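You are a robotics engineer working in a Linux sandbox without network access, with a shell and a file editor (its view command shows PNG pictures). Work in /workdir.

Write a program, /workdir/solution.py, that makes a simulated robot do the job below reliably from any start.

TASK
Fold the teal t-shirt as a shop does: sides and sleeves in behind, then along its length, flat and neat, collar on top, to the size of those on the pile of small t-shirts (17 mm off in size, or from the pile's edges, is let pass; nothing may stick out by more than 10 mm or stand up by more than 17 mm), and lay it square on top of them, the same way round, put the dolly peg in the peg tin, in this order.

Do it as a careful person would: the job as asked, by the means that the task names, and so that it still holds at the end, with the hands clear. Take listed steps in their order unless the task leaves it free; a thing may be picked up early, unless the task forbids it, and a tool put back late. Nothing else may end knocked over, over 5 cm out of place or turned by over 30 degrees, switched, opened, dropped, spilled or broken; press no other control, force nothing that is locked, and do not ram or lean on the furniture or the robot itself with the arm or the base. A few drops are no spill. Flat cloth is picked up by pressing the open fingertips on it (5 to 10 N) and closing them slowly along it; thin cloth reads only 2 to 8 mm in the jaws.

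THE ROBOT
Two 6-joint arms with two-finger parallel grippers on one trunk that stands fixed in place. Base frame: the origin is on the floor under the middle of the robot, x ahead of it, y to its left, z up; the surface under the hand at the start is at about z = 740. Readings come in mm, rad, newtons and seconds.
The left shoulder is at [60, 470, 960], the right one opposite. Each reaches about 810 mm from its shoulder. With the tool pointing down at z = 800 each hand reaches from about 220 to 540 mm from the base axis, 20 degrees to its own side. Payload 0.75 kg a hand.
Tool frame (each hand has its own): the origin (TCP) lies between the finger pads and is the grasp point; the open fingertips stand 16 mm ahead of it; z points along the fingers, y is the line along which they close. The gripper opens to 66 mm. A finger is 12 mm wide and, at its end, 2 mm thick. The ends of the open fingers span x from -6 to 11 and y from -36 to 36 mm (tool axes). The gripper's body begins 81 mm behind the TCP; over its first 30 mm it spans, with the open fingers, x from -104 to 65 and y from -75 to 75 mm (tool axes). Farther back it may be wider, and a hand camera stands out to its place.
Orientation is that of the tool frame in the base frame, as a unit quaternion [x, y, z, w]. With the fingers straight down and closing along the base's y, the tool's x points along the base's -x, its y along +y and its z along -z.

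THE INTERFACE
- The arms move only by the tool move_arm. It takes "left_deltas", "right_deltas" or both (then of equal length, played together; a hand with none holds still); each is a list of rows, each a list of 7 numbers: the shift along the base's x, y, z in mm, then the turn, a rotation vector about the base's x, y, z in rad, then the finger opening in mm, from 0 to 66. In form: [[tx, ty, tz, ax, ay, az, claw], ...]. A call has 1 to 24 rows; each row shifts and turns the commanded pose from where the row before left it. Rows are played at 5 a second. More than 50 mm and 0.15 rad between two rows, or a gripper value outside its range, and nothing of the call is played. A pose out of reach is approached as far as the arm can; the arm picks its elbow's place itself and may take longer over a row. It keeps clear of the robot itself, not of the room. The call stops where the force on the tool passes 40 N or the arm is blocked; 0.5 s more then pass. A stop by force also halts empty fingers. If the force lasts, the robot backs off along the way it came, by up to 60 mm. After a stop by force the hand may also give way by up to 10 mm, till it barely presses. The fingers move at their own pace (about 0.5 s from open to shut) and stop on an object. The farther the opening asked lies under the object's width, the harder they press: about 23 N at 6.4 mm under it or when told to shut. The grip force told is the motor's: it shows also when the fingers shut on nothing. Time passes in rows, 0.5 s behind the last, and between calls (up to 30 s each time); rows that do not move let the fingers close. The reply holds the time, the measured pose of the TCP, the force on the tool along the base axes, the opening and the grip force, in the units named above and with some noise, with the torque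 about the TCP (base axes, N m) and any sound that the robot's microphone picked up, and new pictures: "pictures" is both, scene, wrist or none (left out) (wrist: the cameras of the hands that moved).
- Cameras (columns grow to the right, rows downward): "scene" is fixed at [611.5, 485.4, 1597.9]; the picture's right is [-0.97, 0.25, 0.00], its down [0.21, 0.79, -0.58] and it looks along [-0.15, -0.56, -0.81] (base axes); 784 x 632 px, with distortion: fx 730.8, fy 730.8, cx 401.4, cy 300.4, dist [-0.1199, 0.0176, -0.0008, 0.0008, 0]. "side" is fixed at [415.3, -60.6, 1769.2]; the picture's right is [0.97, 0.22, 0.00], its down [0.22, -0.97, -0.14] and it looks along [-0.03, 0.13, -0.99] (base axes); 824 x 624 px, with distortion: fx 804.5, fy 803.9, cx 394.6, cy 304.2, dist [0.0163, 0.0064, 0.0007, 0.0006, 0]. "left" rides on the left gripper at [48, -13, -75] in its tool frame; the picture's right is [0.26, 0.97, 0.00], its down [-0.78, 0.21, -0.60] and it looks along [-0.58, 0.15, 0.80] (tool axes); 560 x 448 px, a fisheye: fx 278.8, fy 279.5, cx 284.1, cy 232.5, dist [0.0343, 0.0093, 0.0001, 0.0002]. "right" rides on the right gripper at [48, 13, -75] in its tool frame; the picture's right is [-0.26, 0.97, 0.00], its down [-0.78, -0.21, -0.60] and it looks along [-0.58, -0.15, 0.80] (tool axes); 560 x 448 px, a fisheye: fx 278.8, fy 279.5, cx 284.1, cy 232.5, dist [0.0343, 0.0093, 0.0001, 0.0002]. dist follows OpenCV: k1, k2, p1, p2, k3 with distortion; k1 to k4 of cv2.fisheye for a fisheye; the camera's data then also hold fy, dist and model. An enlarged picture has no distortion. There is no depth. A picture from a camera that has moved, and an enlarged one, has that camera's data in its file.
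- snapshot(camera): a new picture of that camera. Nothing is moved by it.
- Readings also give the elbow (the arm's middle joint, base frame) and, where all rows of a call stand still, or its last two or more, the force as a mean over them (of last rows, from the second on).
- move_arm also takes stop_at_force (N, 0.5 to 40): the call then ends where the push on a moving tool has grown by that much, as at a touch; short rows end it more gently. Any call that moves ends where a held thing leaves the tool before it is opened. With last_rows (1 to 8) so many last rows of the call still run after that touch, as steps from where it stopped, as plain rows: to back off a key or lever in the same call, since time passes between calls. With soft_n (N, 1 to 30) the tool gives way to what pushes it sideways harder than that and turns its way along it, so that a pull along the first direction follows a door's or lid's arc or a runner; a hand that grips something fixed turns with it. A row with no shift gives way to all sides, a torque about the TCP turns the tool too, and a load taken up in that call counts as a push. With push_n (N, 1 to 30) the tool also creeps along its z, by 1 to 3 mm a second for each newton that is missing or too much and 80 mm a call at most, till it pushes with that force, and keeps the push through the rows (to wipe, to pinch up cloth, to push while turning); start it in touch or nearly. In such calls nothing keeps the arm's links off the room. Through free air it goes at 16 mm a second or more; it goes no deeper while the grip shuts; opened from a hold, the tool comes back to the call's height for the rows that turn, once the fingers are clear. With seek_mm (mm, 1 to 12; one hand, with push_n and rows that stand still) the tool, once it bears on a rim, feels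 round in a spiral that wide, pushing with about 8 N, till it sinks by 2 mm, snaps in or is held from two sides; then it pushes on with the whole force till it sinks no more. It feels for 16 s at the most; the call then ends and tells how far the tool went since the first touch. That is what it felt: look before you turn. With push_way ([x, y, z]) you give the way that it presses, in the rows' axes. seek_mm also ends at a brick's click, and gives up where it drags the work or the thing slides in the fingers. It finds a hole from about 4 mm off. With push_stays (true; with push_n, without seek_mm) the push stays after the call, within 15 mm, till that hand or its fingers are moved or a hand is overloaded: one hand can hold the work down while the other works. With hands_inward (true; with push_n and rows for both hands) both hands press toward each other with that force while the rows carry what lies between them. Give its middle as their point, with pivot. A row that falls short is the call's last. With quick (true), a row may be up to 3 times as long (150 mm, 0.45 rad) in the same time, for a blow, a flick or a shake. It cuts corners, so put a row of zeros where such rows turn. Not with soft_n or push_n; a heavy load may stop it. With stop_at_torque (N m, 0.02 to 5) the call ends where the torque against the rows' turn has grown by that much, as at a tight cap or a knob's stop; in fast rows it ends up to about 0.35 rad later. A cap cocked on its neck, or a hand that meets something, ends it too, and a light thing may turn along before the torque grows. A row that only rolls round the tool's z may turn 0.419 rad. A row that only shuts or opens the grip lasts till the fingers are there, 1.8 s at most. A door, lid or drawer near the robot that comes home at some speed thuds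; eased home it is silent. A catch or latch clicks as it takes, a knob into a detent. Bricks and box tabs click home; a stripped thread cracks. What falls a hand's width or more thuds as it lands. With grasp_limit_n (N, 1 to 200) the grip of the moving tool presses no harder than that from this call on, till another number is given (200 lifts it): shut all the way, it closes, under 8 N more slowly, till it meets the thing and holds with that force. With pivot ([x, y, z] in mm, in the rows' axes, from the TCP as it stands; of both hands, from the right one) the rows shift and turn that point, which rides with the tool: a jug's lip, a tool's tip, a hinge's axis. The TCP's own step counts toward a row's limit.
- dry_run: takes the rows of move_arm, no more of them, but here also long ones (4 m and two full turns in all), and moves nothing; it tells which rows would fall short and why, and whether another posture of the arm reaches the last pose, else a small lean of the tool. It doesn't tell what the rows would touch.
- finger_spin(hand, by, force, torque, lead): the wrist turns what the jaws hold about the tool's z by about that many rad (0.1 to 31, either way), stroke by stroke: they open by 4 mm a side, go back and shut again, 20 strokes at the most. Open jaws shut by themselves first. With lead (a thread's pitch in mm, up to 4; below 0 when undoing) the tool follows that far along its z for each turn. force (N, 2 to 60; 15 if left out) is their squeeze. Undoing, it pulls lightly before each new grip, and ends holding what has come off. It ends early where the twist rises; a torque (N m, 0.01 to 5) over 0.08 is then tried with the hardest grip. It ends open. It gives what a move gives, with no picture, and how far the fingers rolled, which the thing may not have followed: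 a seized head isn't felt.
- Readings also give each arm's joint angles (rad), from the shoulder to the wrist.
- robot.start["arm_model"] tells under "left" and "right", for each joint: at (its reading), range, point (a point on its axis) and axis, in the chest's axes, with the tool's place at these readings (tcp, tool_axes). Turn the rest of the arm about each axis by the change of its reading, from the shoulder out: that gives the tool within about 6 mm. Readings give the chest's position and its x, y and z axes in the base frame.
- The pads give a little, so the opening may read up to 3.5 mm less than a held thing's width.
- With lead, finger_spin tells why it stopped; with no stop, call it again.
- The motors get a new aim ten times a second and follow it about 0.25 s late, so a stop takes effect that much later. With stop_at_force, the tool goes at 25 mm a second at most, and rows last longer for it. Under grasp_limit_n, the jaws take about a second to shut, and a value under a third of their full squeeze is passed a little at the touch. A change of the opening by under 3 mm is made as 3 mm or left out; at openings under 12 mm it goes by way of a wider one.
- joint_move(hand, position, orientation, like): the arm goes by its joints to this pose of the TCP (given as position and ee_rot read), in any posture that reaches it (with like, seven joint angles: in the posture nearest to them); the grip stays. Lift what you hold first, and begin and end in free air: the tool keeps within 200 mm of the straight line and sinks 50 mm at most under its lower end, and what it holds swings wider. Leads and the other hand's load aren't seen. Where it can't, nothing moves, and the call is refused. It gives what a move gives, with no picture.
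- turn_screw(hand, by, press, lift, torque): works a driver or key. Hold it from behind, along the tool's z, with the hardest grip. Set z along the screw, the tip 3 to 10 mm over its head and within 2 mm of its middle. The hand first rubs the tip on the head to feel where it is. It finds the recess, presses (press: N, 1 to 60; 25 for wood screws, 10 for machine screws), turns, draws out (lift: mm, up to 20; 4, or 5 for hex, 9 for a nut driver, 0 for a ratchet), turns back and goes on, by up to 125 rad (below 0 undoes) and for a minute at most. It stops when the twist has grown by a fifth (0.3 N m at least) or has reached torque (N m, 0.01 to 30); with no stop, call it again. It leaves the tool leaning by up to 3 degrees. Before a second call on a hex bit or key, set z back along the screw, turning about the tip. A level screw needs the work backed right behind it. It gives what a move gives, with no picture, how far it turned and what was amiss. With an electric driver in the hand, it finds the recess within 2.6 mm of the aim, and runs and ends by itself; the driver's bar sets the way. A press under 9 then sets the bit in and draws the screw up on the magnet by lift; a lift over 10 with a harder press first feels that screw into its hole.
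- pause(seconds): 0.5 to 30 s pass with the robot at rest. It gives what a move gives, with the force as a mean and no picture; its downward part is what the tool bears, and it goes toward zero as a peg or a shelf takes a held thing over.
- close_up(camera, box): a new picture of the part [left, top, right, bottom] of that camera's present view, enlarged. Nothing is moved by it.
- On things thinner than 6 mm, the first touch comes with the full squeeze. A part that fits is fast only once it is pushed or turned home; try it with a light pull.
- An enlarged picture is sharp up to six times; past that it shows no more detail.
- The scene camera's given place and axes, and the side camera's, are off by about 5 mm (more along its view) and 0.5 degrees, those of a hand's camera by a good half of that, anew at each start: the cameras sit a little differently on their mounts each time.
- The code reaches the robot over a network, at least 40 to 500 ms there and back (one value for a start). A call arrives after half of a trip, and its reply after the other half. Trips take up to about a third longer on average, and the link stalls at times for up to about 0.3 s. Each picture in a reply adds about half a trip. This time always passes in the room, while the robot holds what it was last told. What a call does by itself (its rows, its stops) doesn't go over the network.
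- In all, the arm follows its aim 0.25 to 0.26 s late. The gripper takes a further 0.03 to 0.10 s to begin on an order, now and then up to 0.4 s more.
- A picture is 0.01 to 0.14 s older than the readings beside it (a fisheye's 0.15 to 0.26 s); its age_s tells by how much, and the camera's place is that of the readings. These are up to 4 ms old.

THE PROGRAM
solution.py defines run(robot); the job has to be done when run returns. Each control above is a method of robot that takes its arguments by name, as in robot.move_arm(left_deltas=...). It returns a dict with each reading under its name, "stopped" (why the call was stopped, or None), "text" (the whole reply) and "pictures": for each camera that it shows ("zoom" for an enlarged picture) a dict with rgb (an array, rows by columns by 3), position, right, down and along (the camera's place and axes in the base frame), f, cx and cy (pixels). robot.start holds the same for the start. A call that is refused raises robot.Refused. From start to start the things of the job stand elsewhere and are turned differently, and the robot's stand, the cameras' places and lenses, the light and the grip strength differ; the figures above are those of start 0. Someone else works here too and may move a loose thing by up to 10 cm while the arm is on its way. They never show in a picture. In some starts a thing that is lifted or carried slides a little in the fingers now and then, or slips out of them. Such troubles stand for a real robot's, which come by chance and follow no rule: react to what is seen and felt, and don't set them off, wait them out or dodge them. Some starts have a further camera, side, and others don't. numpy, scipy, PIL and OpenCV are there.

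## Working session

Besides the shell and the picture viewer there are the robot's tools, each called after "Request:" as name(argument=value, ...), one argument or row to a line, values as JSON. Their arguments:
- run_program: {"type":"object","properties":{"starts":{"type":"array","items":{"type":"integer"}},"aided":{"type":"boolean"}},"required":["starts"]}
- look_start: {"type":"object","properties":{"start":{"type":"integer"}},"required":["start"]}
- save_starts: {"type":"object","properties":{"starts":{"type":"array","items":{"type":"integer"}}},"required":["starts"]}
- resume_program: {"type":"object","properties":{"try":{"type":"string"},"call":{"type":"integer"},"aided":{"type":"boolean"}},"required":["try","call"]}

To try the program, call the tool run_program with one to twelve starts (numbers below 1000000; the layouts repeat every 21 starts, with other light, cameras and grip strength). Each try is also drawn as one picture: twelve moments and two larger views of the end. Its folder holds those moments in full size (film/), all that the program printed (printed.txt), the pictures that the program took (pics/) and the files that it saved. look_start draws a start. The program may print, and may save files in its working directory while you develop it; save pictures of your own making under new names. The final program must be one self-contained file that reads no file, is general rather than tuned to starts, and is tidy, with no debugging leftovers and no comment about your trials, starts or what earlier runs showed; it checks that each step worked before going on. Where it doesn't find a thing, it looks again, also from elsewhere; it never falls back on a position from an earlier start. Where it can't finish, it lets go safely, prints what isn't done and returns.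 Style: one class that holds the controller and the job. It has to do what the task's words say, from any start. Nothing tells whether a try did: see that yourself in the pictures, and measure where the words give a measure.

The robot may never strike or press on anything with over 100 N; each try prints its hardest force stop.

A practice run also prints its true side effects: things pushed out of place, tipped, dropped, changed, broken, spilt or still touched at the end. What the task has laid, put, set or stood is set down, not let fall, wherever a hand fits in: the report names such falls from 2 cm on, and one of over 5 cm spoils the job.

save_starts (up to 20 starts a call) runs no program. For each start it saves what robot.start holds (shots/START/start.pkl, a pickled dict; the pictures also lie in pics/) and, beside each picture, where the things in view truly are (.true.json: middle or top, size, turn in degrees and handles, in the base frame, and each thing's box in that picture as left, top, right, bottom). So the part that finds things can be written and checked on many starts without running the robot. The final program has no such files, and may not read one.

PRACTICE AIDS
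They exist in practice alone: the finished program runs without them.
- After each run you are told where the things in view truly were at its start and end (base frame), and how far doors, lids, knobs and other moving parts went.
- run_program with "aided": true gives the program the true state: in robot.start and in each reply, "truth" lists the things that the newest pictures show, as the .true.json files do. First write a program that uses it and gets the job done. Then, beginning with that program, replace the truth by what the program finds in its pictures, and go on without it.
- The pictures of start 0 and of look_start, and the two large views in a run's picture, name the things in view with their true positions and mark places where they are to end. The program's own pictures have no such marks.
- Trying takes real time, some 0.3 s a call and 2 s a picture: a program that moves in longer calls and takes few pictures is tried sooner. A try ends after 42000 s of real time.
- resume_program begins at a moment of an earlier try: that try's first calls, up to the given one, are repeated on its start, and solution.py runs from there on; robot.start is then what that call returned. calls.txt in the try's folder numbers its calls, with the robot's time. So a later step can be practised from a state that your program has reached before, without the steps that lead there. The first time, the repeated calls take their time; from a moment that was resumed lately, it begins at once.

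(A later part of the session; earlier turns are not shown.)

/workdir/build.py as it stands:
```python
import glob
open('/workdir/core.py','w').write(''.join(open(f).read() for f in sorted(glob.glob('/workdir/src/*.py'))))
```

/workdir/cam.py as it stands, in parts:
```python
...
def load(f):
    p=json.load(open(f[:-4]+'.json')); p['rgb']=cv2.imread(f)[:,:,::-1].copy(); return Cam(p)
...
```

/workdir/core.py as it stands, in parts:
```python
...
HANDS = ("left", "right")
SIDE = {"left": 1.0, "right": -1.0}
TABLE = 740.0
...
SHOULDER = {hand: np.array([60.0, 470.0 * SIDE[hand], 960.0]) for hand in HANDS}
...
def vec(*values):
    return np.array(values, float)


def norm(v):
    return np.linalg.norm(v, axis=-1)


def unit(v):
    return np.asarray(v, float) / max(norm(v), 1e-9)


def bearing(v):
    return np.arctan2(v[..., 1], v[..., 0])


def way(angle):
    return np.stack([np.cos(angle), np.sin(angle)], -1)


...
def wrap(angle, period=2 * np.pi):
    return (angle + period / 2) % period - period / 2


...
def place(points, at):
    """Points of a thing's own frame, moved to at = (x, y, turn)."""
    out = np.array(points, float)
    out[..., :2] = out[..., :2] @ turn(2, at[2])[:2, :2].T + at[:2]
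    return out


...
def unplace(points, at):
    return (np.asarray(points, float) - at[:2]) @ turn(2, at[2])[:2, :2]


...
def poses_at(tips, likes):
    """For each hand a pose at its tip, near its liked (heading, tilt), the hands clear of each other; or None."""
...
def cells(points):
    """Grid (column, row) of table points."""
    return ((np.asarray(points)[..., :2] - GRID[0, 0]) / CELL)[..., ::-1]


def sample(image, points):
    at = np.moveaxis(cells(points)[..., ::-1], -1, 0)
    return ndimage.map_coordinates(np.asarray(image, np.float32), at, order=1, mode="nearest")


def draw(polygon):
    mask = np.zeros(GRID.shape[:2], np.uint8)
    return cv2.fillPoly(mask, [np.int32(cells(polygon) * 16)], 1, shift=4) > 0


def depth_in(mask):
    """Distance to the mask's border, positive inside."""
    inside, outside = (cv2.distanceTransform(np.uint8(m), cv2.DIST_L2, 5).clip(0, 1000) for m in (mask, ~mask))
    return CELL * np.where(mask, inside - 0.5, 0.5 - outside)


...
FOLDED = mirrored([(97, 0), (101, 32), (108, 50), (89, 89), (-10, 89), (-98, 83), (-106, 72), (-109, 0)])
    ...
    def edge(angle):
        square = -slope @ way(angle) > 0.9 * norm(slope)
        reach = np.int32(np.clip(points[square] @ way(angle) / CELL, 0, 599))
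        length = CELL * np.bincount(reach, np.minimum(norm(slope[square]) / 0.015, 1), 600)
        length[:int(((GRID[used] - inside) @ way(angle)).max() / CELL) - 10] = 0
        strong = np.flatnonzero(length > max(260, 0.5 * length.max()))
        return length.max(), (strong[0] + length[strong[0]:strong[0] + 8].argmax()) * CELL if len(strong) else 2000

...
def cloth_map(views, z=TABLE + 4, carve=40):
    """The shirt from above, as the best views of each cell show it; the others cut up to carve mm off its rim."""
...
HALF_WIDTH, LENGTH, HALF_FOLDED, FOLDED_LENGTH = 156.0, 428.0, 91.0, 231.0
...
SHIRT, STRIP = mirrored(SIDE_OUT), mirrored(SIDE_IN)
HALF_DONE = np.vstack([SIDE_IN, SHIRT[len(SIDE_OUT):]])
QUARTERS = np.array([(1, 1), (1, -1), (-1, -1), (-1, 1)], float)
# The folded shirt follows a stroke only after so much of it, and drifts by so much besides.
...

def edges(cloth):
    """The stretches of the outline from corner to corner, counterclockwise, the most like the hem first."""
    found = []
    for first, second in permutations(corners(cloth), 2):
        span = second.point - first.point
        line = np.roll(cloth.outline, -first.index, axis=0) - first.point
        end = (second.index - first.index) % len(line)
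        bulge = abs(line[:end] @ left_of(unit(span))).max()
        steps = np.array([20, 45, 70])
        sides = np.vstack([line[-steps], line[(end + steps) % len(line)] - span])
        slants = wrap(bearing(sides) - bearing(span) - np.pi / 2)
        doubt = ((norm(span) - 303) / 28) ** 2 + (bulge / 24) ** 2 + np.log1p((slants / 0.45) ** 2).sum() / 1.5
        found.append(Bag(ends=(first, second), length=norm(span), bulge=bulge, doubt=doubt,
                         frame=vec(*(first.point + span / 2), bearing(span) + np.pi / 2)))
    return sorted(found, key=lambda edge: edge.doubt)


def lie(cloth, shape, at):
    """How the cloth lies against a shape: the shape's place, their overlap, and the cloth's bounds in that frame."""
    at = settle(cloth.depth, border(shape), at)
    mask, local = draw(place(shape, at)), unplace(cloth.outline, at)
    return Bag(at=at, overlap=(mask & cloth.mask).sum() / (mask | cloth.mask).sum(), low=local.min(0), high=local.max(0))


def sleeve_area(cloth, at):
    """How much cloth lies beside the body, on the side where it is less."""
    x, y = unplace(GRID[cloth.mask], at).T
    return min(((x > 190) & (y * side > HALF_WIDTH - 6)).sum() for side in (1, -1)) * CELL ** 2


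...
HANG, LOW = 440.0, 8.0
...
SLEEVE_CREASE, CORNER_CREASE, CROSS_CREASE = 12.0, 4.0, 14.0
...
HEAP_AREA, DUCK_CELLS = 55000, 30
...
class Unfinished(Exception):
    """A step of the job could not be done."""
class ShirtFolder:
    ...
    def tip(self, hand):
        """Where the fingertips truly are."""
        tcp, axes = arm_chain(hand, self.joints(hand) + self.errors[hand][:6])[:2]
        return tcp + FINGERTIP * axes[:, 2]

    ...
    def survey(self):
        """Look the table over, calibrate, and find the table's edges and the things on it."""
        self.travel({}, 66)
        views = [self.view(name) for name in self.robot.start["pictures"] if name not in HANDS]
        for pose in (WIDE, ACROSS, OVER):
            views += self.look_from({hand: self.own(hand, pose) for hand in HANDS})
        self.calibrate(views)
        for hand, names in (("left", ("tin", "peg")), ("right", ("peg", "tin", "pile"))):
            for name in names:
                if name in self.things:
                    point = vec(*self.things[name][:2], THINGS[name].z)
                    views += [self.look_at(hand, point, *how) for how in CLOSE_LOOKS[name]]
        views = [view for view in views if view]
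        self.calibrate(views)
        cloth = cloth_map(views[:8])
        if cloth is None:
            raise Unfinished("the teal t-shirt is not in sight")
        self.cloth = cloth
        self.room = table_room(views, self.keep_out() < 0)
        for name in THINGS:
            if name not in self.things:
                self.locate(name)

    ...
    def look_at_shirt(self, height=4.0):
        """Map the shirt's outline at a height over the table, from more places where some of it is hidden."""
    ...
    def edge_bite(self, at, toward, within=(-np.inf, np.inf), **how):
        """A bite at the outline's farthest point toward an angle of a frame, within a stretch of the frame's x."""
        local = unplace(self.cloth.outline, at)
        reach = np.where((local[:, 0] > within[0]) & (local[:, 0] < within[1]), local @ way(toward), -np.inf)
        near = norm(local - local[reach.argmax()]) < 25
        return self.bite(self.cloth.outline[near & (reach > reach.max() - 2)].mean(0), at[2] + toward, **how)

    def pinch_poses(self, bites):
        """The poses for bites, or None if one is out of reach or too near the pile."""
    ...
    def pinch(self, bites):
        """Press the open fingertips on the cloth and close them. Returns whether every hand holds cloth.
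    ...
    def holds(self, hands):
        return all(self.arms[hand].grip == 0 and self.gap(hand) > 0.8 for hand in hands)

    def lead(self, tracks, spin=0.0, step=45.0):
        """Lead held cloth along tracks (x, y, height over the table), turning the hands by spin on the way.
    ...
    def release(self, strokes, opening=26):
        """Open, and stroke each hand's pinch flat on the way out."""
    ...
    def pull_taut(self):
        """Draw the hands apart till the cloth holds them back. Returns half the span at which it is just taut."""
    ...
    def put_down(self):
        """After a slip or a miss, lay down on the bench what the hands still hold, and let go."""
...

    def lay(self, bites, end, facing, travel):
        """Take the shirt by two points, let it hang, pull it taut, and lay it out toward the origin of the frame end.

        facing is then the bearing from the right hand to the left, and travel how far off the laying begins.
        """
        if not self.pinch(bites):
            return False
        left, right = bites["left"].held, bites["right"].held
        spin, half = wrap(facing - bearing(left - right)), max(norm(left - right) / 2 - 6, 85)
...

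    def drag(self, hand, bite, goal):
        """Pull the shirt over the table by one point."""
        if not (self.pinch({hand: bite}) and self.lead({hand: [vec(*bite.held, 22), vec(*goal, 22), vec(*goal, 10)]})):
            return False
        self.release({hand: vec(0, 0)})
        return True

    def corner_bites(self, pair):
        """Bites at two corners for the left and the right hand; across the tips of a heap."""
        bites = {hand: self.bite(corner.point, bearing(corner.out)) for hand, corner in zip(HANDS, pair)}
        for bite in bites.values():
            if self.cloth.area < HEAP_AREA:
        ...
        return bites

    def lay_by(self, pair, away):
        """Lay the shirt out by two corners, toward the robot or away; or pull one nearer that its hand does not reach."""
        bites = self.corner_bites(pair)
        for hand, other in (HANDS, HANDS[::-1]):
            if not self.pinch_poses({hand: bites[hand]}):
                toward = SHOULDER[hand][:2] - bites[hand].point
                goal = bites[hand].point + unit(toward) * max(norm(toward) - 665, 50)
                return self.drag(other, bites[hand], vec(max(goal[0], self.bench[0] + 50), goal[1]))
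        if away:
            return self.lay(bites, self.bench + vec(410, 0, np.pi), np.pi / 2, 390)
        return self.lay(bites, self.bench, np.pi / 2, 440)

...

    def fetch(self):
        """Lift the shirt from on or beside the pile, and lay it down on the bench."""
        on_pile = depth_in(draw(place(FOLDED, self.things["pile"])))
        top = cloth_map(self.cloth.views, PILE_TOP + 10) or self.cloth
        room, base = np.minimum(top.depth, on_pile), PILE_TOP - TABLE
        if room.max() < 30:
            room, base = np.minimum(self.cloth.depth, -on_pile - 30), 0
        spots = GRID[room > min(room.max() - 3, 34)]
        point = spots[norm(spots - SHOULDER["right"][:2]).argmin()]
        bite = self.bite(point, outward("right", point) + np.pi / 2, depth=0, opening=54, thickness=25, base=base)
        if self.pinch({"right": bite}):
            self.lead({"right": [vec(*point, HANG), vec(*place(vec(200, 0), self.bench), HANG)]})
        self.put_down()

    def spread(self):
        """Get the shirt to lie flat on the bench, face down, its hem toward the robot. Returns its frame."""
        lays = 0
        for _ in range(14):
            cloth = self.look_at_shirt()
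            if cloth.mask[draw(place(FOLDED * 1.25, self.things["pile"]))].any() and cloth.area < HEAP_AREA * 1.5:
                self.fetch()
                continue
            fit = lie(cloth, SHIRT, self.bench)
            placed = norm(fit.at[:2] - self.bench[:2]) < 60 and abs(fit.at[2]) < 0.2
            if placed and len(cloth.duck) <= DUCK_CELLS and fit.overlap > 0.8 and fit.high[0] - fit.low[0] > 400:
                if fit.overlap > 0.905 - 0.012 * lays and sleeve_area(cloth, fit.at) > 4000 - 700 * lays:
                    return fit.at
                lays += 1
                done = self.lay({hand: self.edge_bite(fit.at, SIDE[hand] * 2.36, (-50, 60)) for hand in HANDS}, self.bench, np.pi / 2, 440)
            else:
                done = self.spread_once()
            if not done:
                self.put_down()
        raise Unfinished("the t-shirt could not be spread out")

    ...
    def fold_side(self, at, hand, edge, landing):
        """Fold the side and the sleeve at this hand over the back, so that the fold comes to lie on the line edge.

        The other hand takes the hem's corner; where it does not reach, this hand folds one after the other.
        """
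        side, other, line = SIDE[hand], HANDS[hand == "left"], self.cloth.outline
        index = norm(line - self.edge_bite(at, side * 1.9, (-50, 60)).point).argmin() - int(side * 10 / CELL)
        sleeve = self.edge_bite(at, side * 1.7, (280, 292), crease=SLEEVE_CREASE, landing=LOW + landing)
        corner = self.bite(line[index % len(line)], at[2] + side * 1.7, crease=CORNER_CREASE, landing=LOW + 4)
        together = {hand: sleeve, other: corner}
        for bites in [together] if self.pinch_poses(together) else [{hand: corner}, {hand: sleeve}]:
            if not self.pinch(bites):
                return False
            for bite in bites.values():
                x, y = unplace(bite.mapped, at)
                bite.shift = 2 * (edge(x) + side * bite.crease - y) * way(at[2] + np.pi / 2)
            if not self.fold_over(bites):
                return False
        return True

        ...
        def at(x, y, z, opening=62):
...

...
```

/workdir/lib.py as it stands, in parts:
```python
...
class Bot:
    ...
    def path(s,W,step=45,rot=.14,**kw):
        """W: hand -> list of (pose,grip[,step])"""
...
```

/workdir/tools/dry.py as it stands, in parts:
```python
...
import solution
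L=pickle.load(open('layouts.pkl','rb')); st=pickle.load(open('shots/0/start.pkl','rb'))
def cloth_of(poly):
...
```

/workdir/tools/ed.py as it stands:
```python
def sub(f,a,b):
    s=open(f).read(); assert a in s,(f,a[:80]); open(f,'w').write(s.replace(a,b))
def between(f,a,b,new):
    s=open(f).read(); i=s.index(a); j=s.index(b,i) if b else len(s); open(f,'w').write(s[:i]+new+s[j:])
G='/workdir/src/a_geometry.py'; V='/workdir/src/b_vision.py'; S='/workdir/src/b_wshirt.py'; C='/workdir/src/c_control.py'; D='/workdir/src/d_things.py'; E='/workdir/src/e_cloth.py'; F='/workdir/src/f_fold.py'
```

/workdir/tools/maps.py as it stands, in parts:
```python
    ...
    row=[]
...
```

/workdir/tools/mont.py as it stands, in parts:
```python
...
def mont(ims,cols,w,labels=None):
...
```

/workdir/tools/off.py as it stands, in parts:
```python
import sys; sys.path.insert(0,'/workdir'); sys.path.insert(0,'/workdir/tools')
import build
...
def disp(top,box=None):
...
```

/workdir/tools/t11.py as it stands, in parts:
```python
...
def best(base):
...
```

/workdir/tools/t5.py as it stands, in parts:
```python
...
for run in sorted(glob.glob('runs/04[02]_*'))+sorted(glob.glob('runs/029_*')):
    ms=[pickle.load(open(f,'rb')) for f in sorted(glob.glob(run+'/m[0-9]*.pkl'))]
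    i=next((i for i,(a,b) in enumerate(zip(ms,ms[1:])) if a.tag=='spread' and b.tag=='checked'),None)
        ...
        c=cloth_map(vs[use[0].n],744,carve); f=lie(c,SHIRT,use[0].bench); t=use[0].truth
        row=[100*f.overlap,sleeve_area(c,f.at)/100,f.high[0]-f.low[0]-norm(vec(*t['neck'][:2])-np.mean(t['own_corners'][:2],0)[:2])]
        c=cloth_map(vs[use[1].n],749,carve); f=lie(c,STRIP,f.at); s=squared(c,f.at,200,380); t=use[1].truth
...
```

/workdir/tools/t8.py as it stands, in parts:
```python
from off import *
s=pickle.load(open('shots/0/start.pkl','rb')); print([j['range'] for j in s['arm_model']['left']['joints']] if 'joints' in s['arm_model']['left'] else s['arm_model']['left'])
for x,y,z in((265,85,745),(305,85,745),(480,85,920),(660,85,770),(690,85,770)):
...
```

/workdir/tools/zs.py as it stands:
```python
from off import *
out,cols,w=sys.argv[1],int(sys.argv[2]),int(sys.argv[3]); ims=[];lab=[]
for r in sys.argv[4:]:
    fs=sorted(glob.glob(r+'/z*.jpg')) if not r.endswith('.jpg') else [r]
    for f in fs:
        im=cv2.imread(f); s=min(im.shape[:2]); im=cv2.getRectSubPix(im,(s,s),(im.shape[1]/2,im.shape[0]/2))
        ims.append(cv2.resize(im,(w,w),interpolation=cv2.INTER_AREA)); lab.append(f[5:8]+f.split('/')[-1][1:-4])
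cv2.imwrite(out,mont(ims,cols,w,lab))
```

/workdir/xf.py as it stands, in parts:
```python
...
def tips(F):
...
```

```bash
cd /workdir; cp -r src src_old44; cat > /tmp/e1.py <<'EOF'
import sys; sys.path.insert(0,'/workdir/tools')
from ed import *
sub(E,'''                self.cloth = cloth
                return cloth
''','''                flat = height > 4 or cloth.area > HEAP_AREA
                self.cloth = cloth_map(views, TABLE + height, carve=3) if flat else cloth
                return self.cloth
''')
between(E,'    def lay(self, bites, end','    def drag(','''    def lay(self, bites, away):
        """Take the shirt by two points, let it hang, pull it taut, and lay it out on the bench, toward the robot or away."""
        if not self.pinch(bites):
            return False
        end, travel = (self.bench + vec(410, 0, np.pi), 390) if away else (self.bench, 440)
        left, right = bites["left"].held, bites["right"].held
        spin, half = wrap(np.pi / 2 - bearing(left - right)), max(norm(left - right) / 2 - 6, 85)
        middles = np.linspace(vec(*(left + right) / 2, 50), place(vec(0.65 * travel, 0, HANG), end), 6)
        spans = half * way(np.linspace(np.pi / 2 - spin, np.pi / 2, 6))
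        if not self.lead({hand: middles + SIDE[hand] * np.c_[spans, np.zeros(6)] for hand in HANDS}, spin):
            return False

        def abreast(*stops):
            return {hand: [place(vec(x, 0, z), end) + vec(0, SIDE[hand] * half, 0) for x, z in stops] for hand in HANDS}

        half = self.pull_taut() + 2
        far = next((x for x in np.arange(travel, 0, -8) if poses_at(
            {hand: track[0] + vec(0, 0, TABLE + 4) for hand, track in abreast((x, HANG - 25)).items()},
            {hand: (0, 1.3) for hand in HANDS})), 0)
        if not (self.holds(HANDS) and self.lead(abreast((far - 25, HANG), (far, HANG - 35), (far - 15, 375), (45, 45)))):
            return False
        half -= 4
        if not self.lead(abreast((18, LOW)), step=20):
            return False
        self.last_held = np.array([self.tip(hand)[:2] for hand in HANDS])
        self.release({hand: -25 * way(end[2]) for hand in HANDS})
        return True

''')
between(E,'    def lay_by(','    def fetch(','''    def holds_to_try(self, fit):
        """Corners for the left and the right hand, and whether to lay the shirt away from the robot by them; best first.

        A heap is taken by its tips. An open shirt is taken by its hem, or by a side where it has to be turned first.
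        """
        heap, face_up = self.cloth.area < HEAP_AREA, len(self.cloth.duck) > DUCK_CELLS

        def rank(edge):
            if heap:
                return -edge.length - 60 * sum(end.sharp for end in edge.ends)
            return edge.doubt + 30 * sum(norm(self.last_held - end.point).min() < 70 for end in edge.ends)

        found = [(edge.ends, edge.doubt < 2.3 and not heap) for edge in sorted(edges(self.cloth), key=rank) if edge.length > 170]
        known = fit.overlap > 0.775
        if known:
            ring = [self.edge_bite(fit.at, *corner) for corner in RING]
            found = [((ring[i], ring[j]), i + j == 5) for i, j in ((2, 3), (1, 2), (3, 4), (0, 2), (3, 5))] + found
            found[1:5] = sorted(found[1:5], key=lambda side: not self.pinch_poses(self.corner_bites(left_first(side[0]))))
        for ends, hem in found:
            askew = abs(wrap(bearing(ends[0].point - ends[1].point) - np.pi / 2))
            if not hem:
                yield left_first(ends), heap or (askew < np.pi / 2) == face_up
            elif abs(askew - np.pi * face_up) < 1.85:
                yield ends[::-1] if face_up else ends, False
            elif not known:
                yield left_first(ends), False

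    def spread_once(self, fit):
        """One step toward the shirt lying open: lay it out by two corners, or pull one nearer that its hand does not reach."""
        cloth = self.cloth
        for pair, away in self.holds_to_try(fit):
            bites = self.corner_bites(pair)
            if self.pinch_poses(bites):
                return self.lay(bites, away)
            reaching = {hand: [h for h in HANDS if self.pinch_poses({h: bite})] for hand, bite in bites.items()}
            for hand, bite in bites.items():
                toward = SHOULDER[hand][:2] - bite.point
                goal = np.maximum(bite.point + unit(toward) * max(norm(toward) - 665, 50), (self.bench[0] + 50, -np.inf))
                hidden = fit.overlap > 0.775 and sample(cloth.depth, goal[None])[0] > 30
                if all(reaching.values()) and hand not in reaching[hand] and not hidden:
                    return self.drag(reaching[hand][0], bite, goal)
        hand, point = min(product(HANDS, cloth.outline), key=lambda choice: norm(choice[1] - SHOULDER[choice[0]][:2]))
        bite = self.bite(point, bearing(point - cloth.centre), depth=22, opening=54)
        return self.drag(hand, bite, point + place(vec(150, 0), self.bench) - cloth.centre)

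''')
between(E,'    def spread(self):',None,'''    def spread(self):
        """Get the shirt to lie flat on the bench, face down, its hem toward the robot. Returns its frame."""
        lays = 0
        for _ in range(20):
            cloth = self.look_at_shirt()
            if cloth.mask[draw(place(FOLDED * 1.25, self.things["pile"]))].any() and cloth.area < HEAP_AREA * 1.5:
                self.fetch()
                continue
            fit = best_lie(cloth)
            if norm(fit.at[:2] - self.bench[:2]) < 60 and abs(fit.at[2]) < 0.2 and len(cloth.duck) <= DUCK_CELLS:
                flat = fit.overlap > max(0.905 - 0.03 * lays, 0.8) and fit.high[0] - fit.low[0] > 392
                if flat and sleeve_area(cloth, fit.at) > 4000 - 1500 * lays:
                    return fit.at
                lays += fit.overlap > 0.8
            if not self.spread_once(fit):
                self.put_down()
        raise Unfinished("the t-shirt could not be spread out")

''')
sub(S,'''def edges(cloth):
    """The stretches of the outline from corner to corner, counterclockwise, the most like the hem first."""''','''def left_first(ends):
    return sorted(ends, key=lambda end: -end.point[1])


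def edges(cloth):
    """The stretches of the outline from corner to corner, counterclockwise, each with the doubt that it is the hem."""''')
sub(S,'''        found.append(Bag(ends=(first, second), length=norm(span), bulge=bulge, doubt=doubt,
                         frame=vec(*(first.point + span / 2), bearing(span) + np.pi / 2)))
    return sorted(found, key=lambda edge: edge.doubt)''','''        found.append(Bag(ends=(first, second), length=norm(span), doubt=doubt))
    return found''')
sub(S,'''def sleeve_area(''','''def best_lie(cloth):
    """How the cloth lies against the shape of the open shirt, at the turn that fits best."""
    starts = (vec(*(cloth.centre - 222 * way(angle)), angle) for angle in np.arange(-6, 6) * np.pi / 6)
    return max((lie(cloth, SHIRT, at) for at in starts), key=lambda fit: fit.overlap)


def sleeve_area(''')
sub(S,'''QUARTERS =''','''# Its corners from the left shoulder round to the right one: the way each points, and between which x it lies.
RING = [(0.7, (360, 410)), (1.5, (250, 340)), (2.36, (-50, 60)), (-2.36, (-50, 60)), (-1.5, (250, 340)), (-0.7, (360, 410))]
QUARTERS =''')
sub(F,'''        sleeve = self.edge_bite(at, side * 1.7, (280, 292), crease=SLEEVE_CREASE, landing=LOW + landing)
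''','''        for within in ((280, 292), (310, 345)):
            sleeve = self.edge_bite(at, side * 1.7, within, crease=SLEEVE_CREASE, landing=LOW + landing)
            if side * unplace(sleeve.point, at)[1] > HALF_WIDTH + 29:
                break
''')
EOF
python /tmp/e1.py; python build.py; cat tools/off.py; cat tools/t6.py | head -50
```

```text
import sys; sys.path.insert(0,'/workdir'); sys.path.insert(0,'/workdir/tools')
import build
from core import *
import pickle, glob, time, os
from mont import mont
np.set_printoptions(precision=1,suppress=True,linewidth=200)
def replay(run,cls=ShirtFolder):
    """yields (folder, entry, name, picture)"""
    log=pickle.load(open(run+'/log.pkl','rb')); F=cls(Bag(start=log[0])); F.truth={}; F.log=log
    for e in log:
        if 'left_position' in e: F.reply=e
        for t in e.get('truth',[]) or []: F.truth[t['name']]={**F.truth.get(t['name'],{}),**t}
        for n,p in e['pics'].items():
            if not os.path.exists(run+'/'+p['file']): continue
            p=dict(p); p['rgb']=cv2.imread(run+'/'+p['file'])[:,:,::-1].copy(); yield F,e,n,p
def disp(top,box=None):
    "grid image -> x up, y left"
    if box: (c0,r0),(c1,r1)=np.int32(cells([[box[0],box[2]],[box[1],box[3]]])); top=top[r0:r1,c0:c1]
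    return np.ascontiguousarray(np.uint8(np.clip(top[::-1,::-1],0,255)))
from off import *
import core
for run in sys.argv[1:]:
    views=[]; first=None
    for F,e,n,p in replay(run):
        if e['n']==0: continue
        if 'errors' in e and abs(e['errors']['left']).sum()>0:
            if first is None: first=e['errors']['left'].copy()
            elif abs(first-e['errors']['left']).sum()>0: break
        views.append(F.view(n,p)); views[-1].n=e['n']
    F.calibrate(views[:8]); F.calibrate(views); print(run,len(views))
    for k,v in F.errors.items(): print(' ',k,np.degrees(v[:-3]),v[-3:])
    for name,t in (('tin','peg tin'),('peg','dolly peg'),('pile','folded orange t-shirt')):
        print(' ',name,F.things[name][:2],F.things[name][:2]-F.truth[t]['centre'][:2])
        for v in views:
            for s in sightings(v,name):
                if norm(s.at[:2]-F.things[name][:2])<70: print('     ',v.n,v.name,s.whole,(s.at[:2]-F.things[name][:2]).round(),abs(sighting_error(s,name,F.things[name])).reshape(2,-1).max(1))
```

```bash
cd /workdir; cat > /tmp/e2.py <<'EOF'
import sys; sys.path.insert(0,'/workdir/tools')
from ed import *
sub(E,'''        reach = np.where((local[:, 0] > within[0]) & (local[:, 0] < within[1]), local @ way(toward), -np.inf)
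''','''        reach = local @ way(toward) - 50 * abs(local[:, 0] - np.clip(local[:, 0], *within))
''')
EOF
python /tmp/e2.py; cat > tools/t1.py <<'EOF'
from off import *
L=pickle.load(open('layouts.pkl','rb')); st=pickle.load(open('shots/0/start.pkl','rb'))
class Z(ShirtFolder):
    def lay(s,b,away): s.did=('away' if away else 'toward',b); return True
    def drag(s,h,b,g): s.did=('drag',{h:b},g); return True
ims=[]
for r in sys.argv[2:]:
    l=L[int(r.split('start')[1])%21]
    for f in sorted(glob.glob(r+'/m[0-9]*.pkl')):
        c=pickle.load(open(f,'rb'))
        if c.tag=='checked' or c.area<HEAP_AREA: continue
        c.depth=depth_in(c.mask); F=Z(Bag(start=st)); F.things=dict(l.things); F.bench=c.bench; F.cloth=c
        t=time.time(); fit=best_lie(c)
        if norm(fit.at[:2]-c.bench[:2])<60 and abs(fit.at[2])<.2 and fit.overlap>.8 and len(c.duck)<30: continue
        F.spread_once(fit); t=time.time()-t
        im=c.top[:,:,::-1].copy()
        if fit.overlap>.775: cv2.polylines(im,[np.int32(cells(place(SHIRT,fit.at)))],True,(0,200,255),1)
        for h,b in F.did[1].items():
            col=(0,0,255) if h=='left' else (255,0,0)
            cv2.circle(im,np.int32(cells(b.point)).tolist(),5,col,-1)
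            if F.did[0]=='drag': cv2.arrowedLine(im,np.int32(cells(b.point)).tolist(),np.int32(cells(F.did[2])).tolist(),col,2)
        for q in c.truth.get('own_corners',[]): cv2.circle(im,np.int32(cells(vec(*q))).tolist(),2,(0,0,0),-1)
        im=cv2.resize(disp(im,(210,810,-300,300)),(230,230),interpolation=cv2.INTER_AREA)
        cv2.putText(im,f"{r.split('start')[-1]}:{c.n} {F.did[0]} {fit.overlap:.2f} {t:.1f}s",(3,14),0,.42,(0,0,200),1); ims.append(im)
cv2.imwrite(sys.argv[1],mont(ims,8,230))
EOF
rm -f a.png; python tools/t1.py a.png runs/042_start1{26,27,31,39,30,33,38}
```

```text
(no output)
```

View /workdir/a.png

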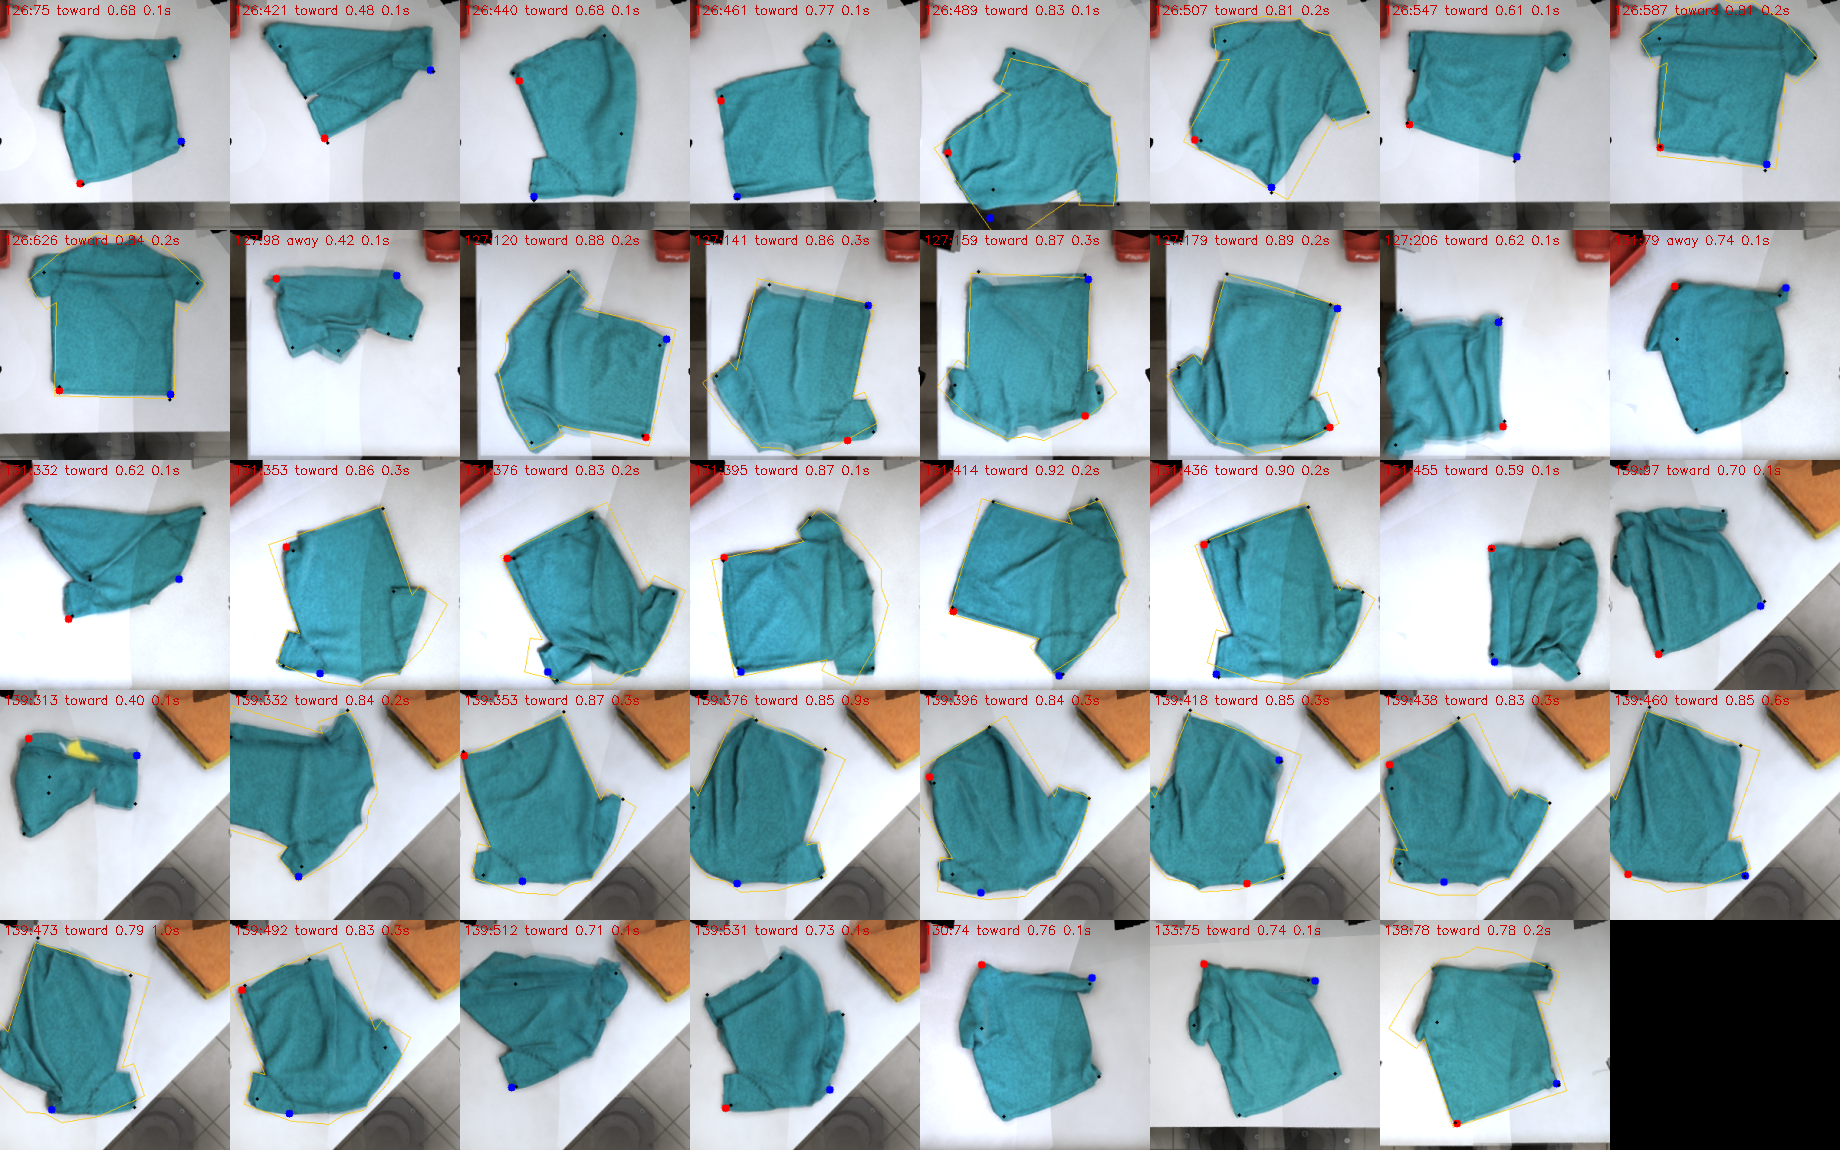

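```bash
cd /workdir; rm -f a.png b.png; OUT=1 LO=4 HI=10 python tools/maps.py a.png 6 310 runs/042_start139; ls runs/042_start139/z*; python tools/zs.py b.png 6 310 runs/042_start139; grep -nE 'TIPS|REPORT|LYING|SIDES|^SQ' runs/042_start139/out.txt | cut -c1-200 | head -20
```

```text
runs/042_start139/z210_folded.jpg
runs/042_start139/z217_hang.jpg
runs/042_start139/z225_on1.jpg
runs/042_start139/z230_on2.jpg
runs/042_start139/z235_on3.jpg
runs/042_start139/z240_on4.jpg
runs/042_start139/z243_on5.jpg
runs/042_start139/z246_on6.jpg
runs/042_start139/z249_on7.jpg
runs/042_start139/z252_on8.jpg
runs/042_start139/z255_on9.jpg
runs/042_start139/z258_on10.jpg
runs/042_start139/z261_on11.jpg
runs/042_start139/z264_on12.jpg
runs/042_start139/z267_on13.jpg
runs/042_start139/z270_on14.jpg
runs/042_start139/z542_end.jpg
runs/042_start139/z545_end.jpg
119:   SIDES [102.7  84.3] in old frame [118.4 100.4]
130:   SIDES [73.4 94. ] [-66.9 -92. ] in old frame [104.4  71.9] [-59.5 -78.2]
131:SQ [296.  186.4] -11.9 [  2.4 -90.5] [412.3  91.1] size [409.9 181.6] width 174.3
151:SQ [488.3  84.6] -2.7 [-121.5  -94.1] [116.6  91.5] size [238.1 185.6] width 174.5
159:REPORT folded com [-8. -6.] neck [127.   2.] [[-76, -108], [117, -96], [139, 55], [-99, 83]] z 15.0 65.0 slab [734.0, -242.0] -50.0
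160:TIPS [[57, -2, 5], [31, 51, 33], [7, 61, 16], [49, -67, 28]]
174:LYING [[-14, -17], [10, -16], [-2, -34], [-3, -33]] over [ -7.5  26.5  -7.9 -18.4] size [213.8 190.5] 0.787
175:REPORT on1 com [ -7. -25.] neck [ 43. -83.] [[-98, -124], [92, -115], [53, 54], [-42, 61]] z 18.0 57.0 slab [734.0, -242.0] -50.0
176:TIPS [[44, -43, 34], [-38, -18, 10], [-35, 11, 1], [30, 20, 1]]
182:LYING [[-12, -18], [4, -18], [-9, -22], [1, -22]] over [-0.3 23.3 -7.  -9.5] size [218.6 199.7] 0.799
183:REPORT on2 com [ -8. -21.] neck [ 41. -84.] [[-113, -115], [88, -116], [81, 22], [-40, 82]] z 17.0 55.0 slab [734.0, -242.0] -50.0
184:TIPS [[43, -44, 33], [-41, -16, 11], [-34, 12, 1], [30, 20, 1]]
190:LYING [[8, -26], [-9, -33], [-35, 25], [34, 17]] over [ 5.3 21.9 -7.6  3.4] size [218.9 206.4] 0.791
191:REPORT on3 com [ -9. -17.] neck [ 39. -83.] [[-118, -117], [83, -118], [91, 7], [-57, 87]] z 17.0 54.0 slab [734.0, -242.0] -50.0
192:TIPS [[41, -44, 34], [-43, -15, 10], [-35, 13, 1], [30, 20, 1]]
198:LYING [[-2, -30], [-20, -33], [-34, 11], [11, 8]] over [  5.5  22.1 -12.6  -6. ] size [213.4 200.4] 0.833
199:REPORT on4 com [-18. -18.] neck [ 39. -77.] [[-114, -119], [85, -113], [82, 12], [-78, 83]] z 17.0 56.0 slab [734.0, -242.0] -50.0
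200:TIPS [[27, -46, 35], [-46, -15, 10], [-37, 12, 2], [30, 22, 1]]
204:LYING [[1, -32], [-23, -35], [-34, 10], [12, 8]] over [  6.   22.3 -12.2  -6. ] size [212.8 201.1] 0.836
205:REPORT on5 com [-18. -18.] neck [ 39. -77.] [[-114, -119], [85, -113], [82, 12], [-78, 83]] z 17.0 56.0 slab [734.0, -242.0] -50.0
```

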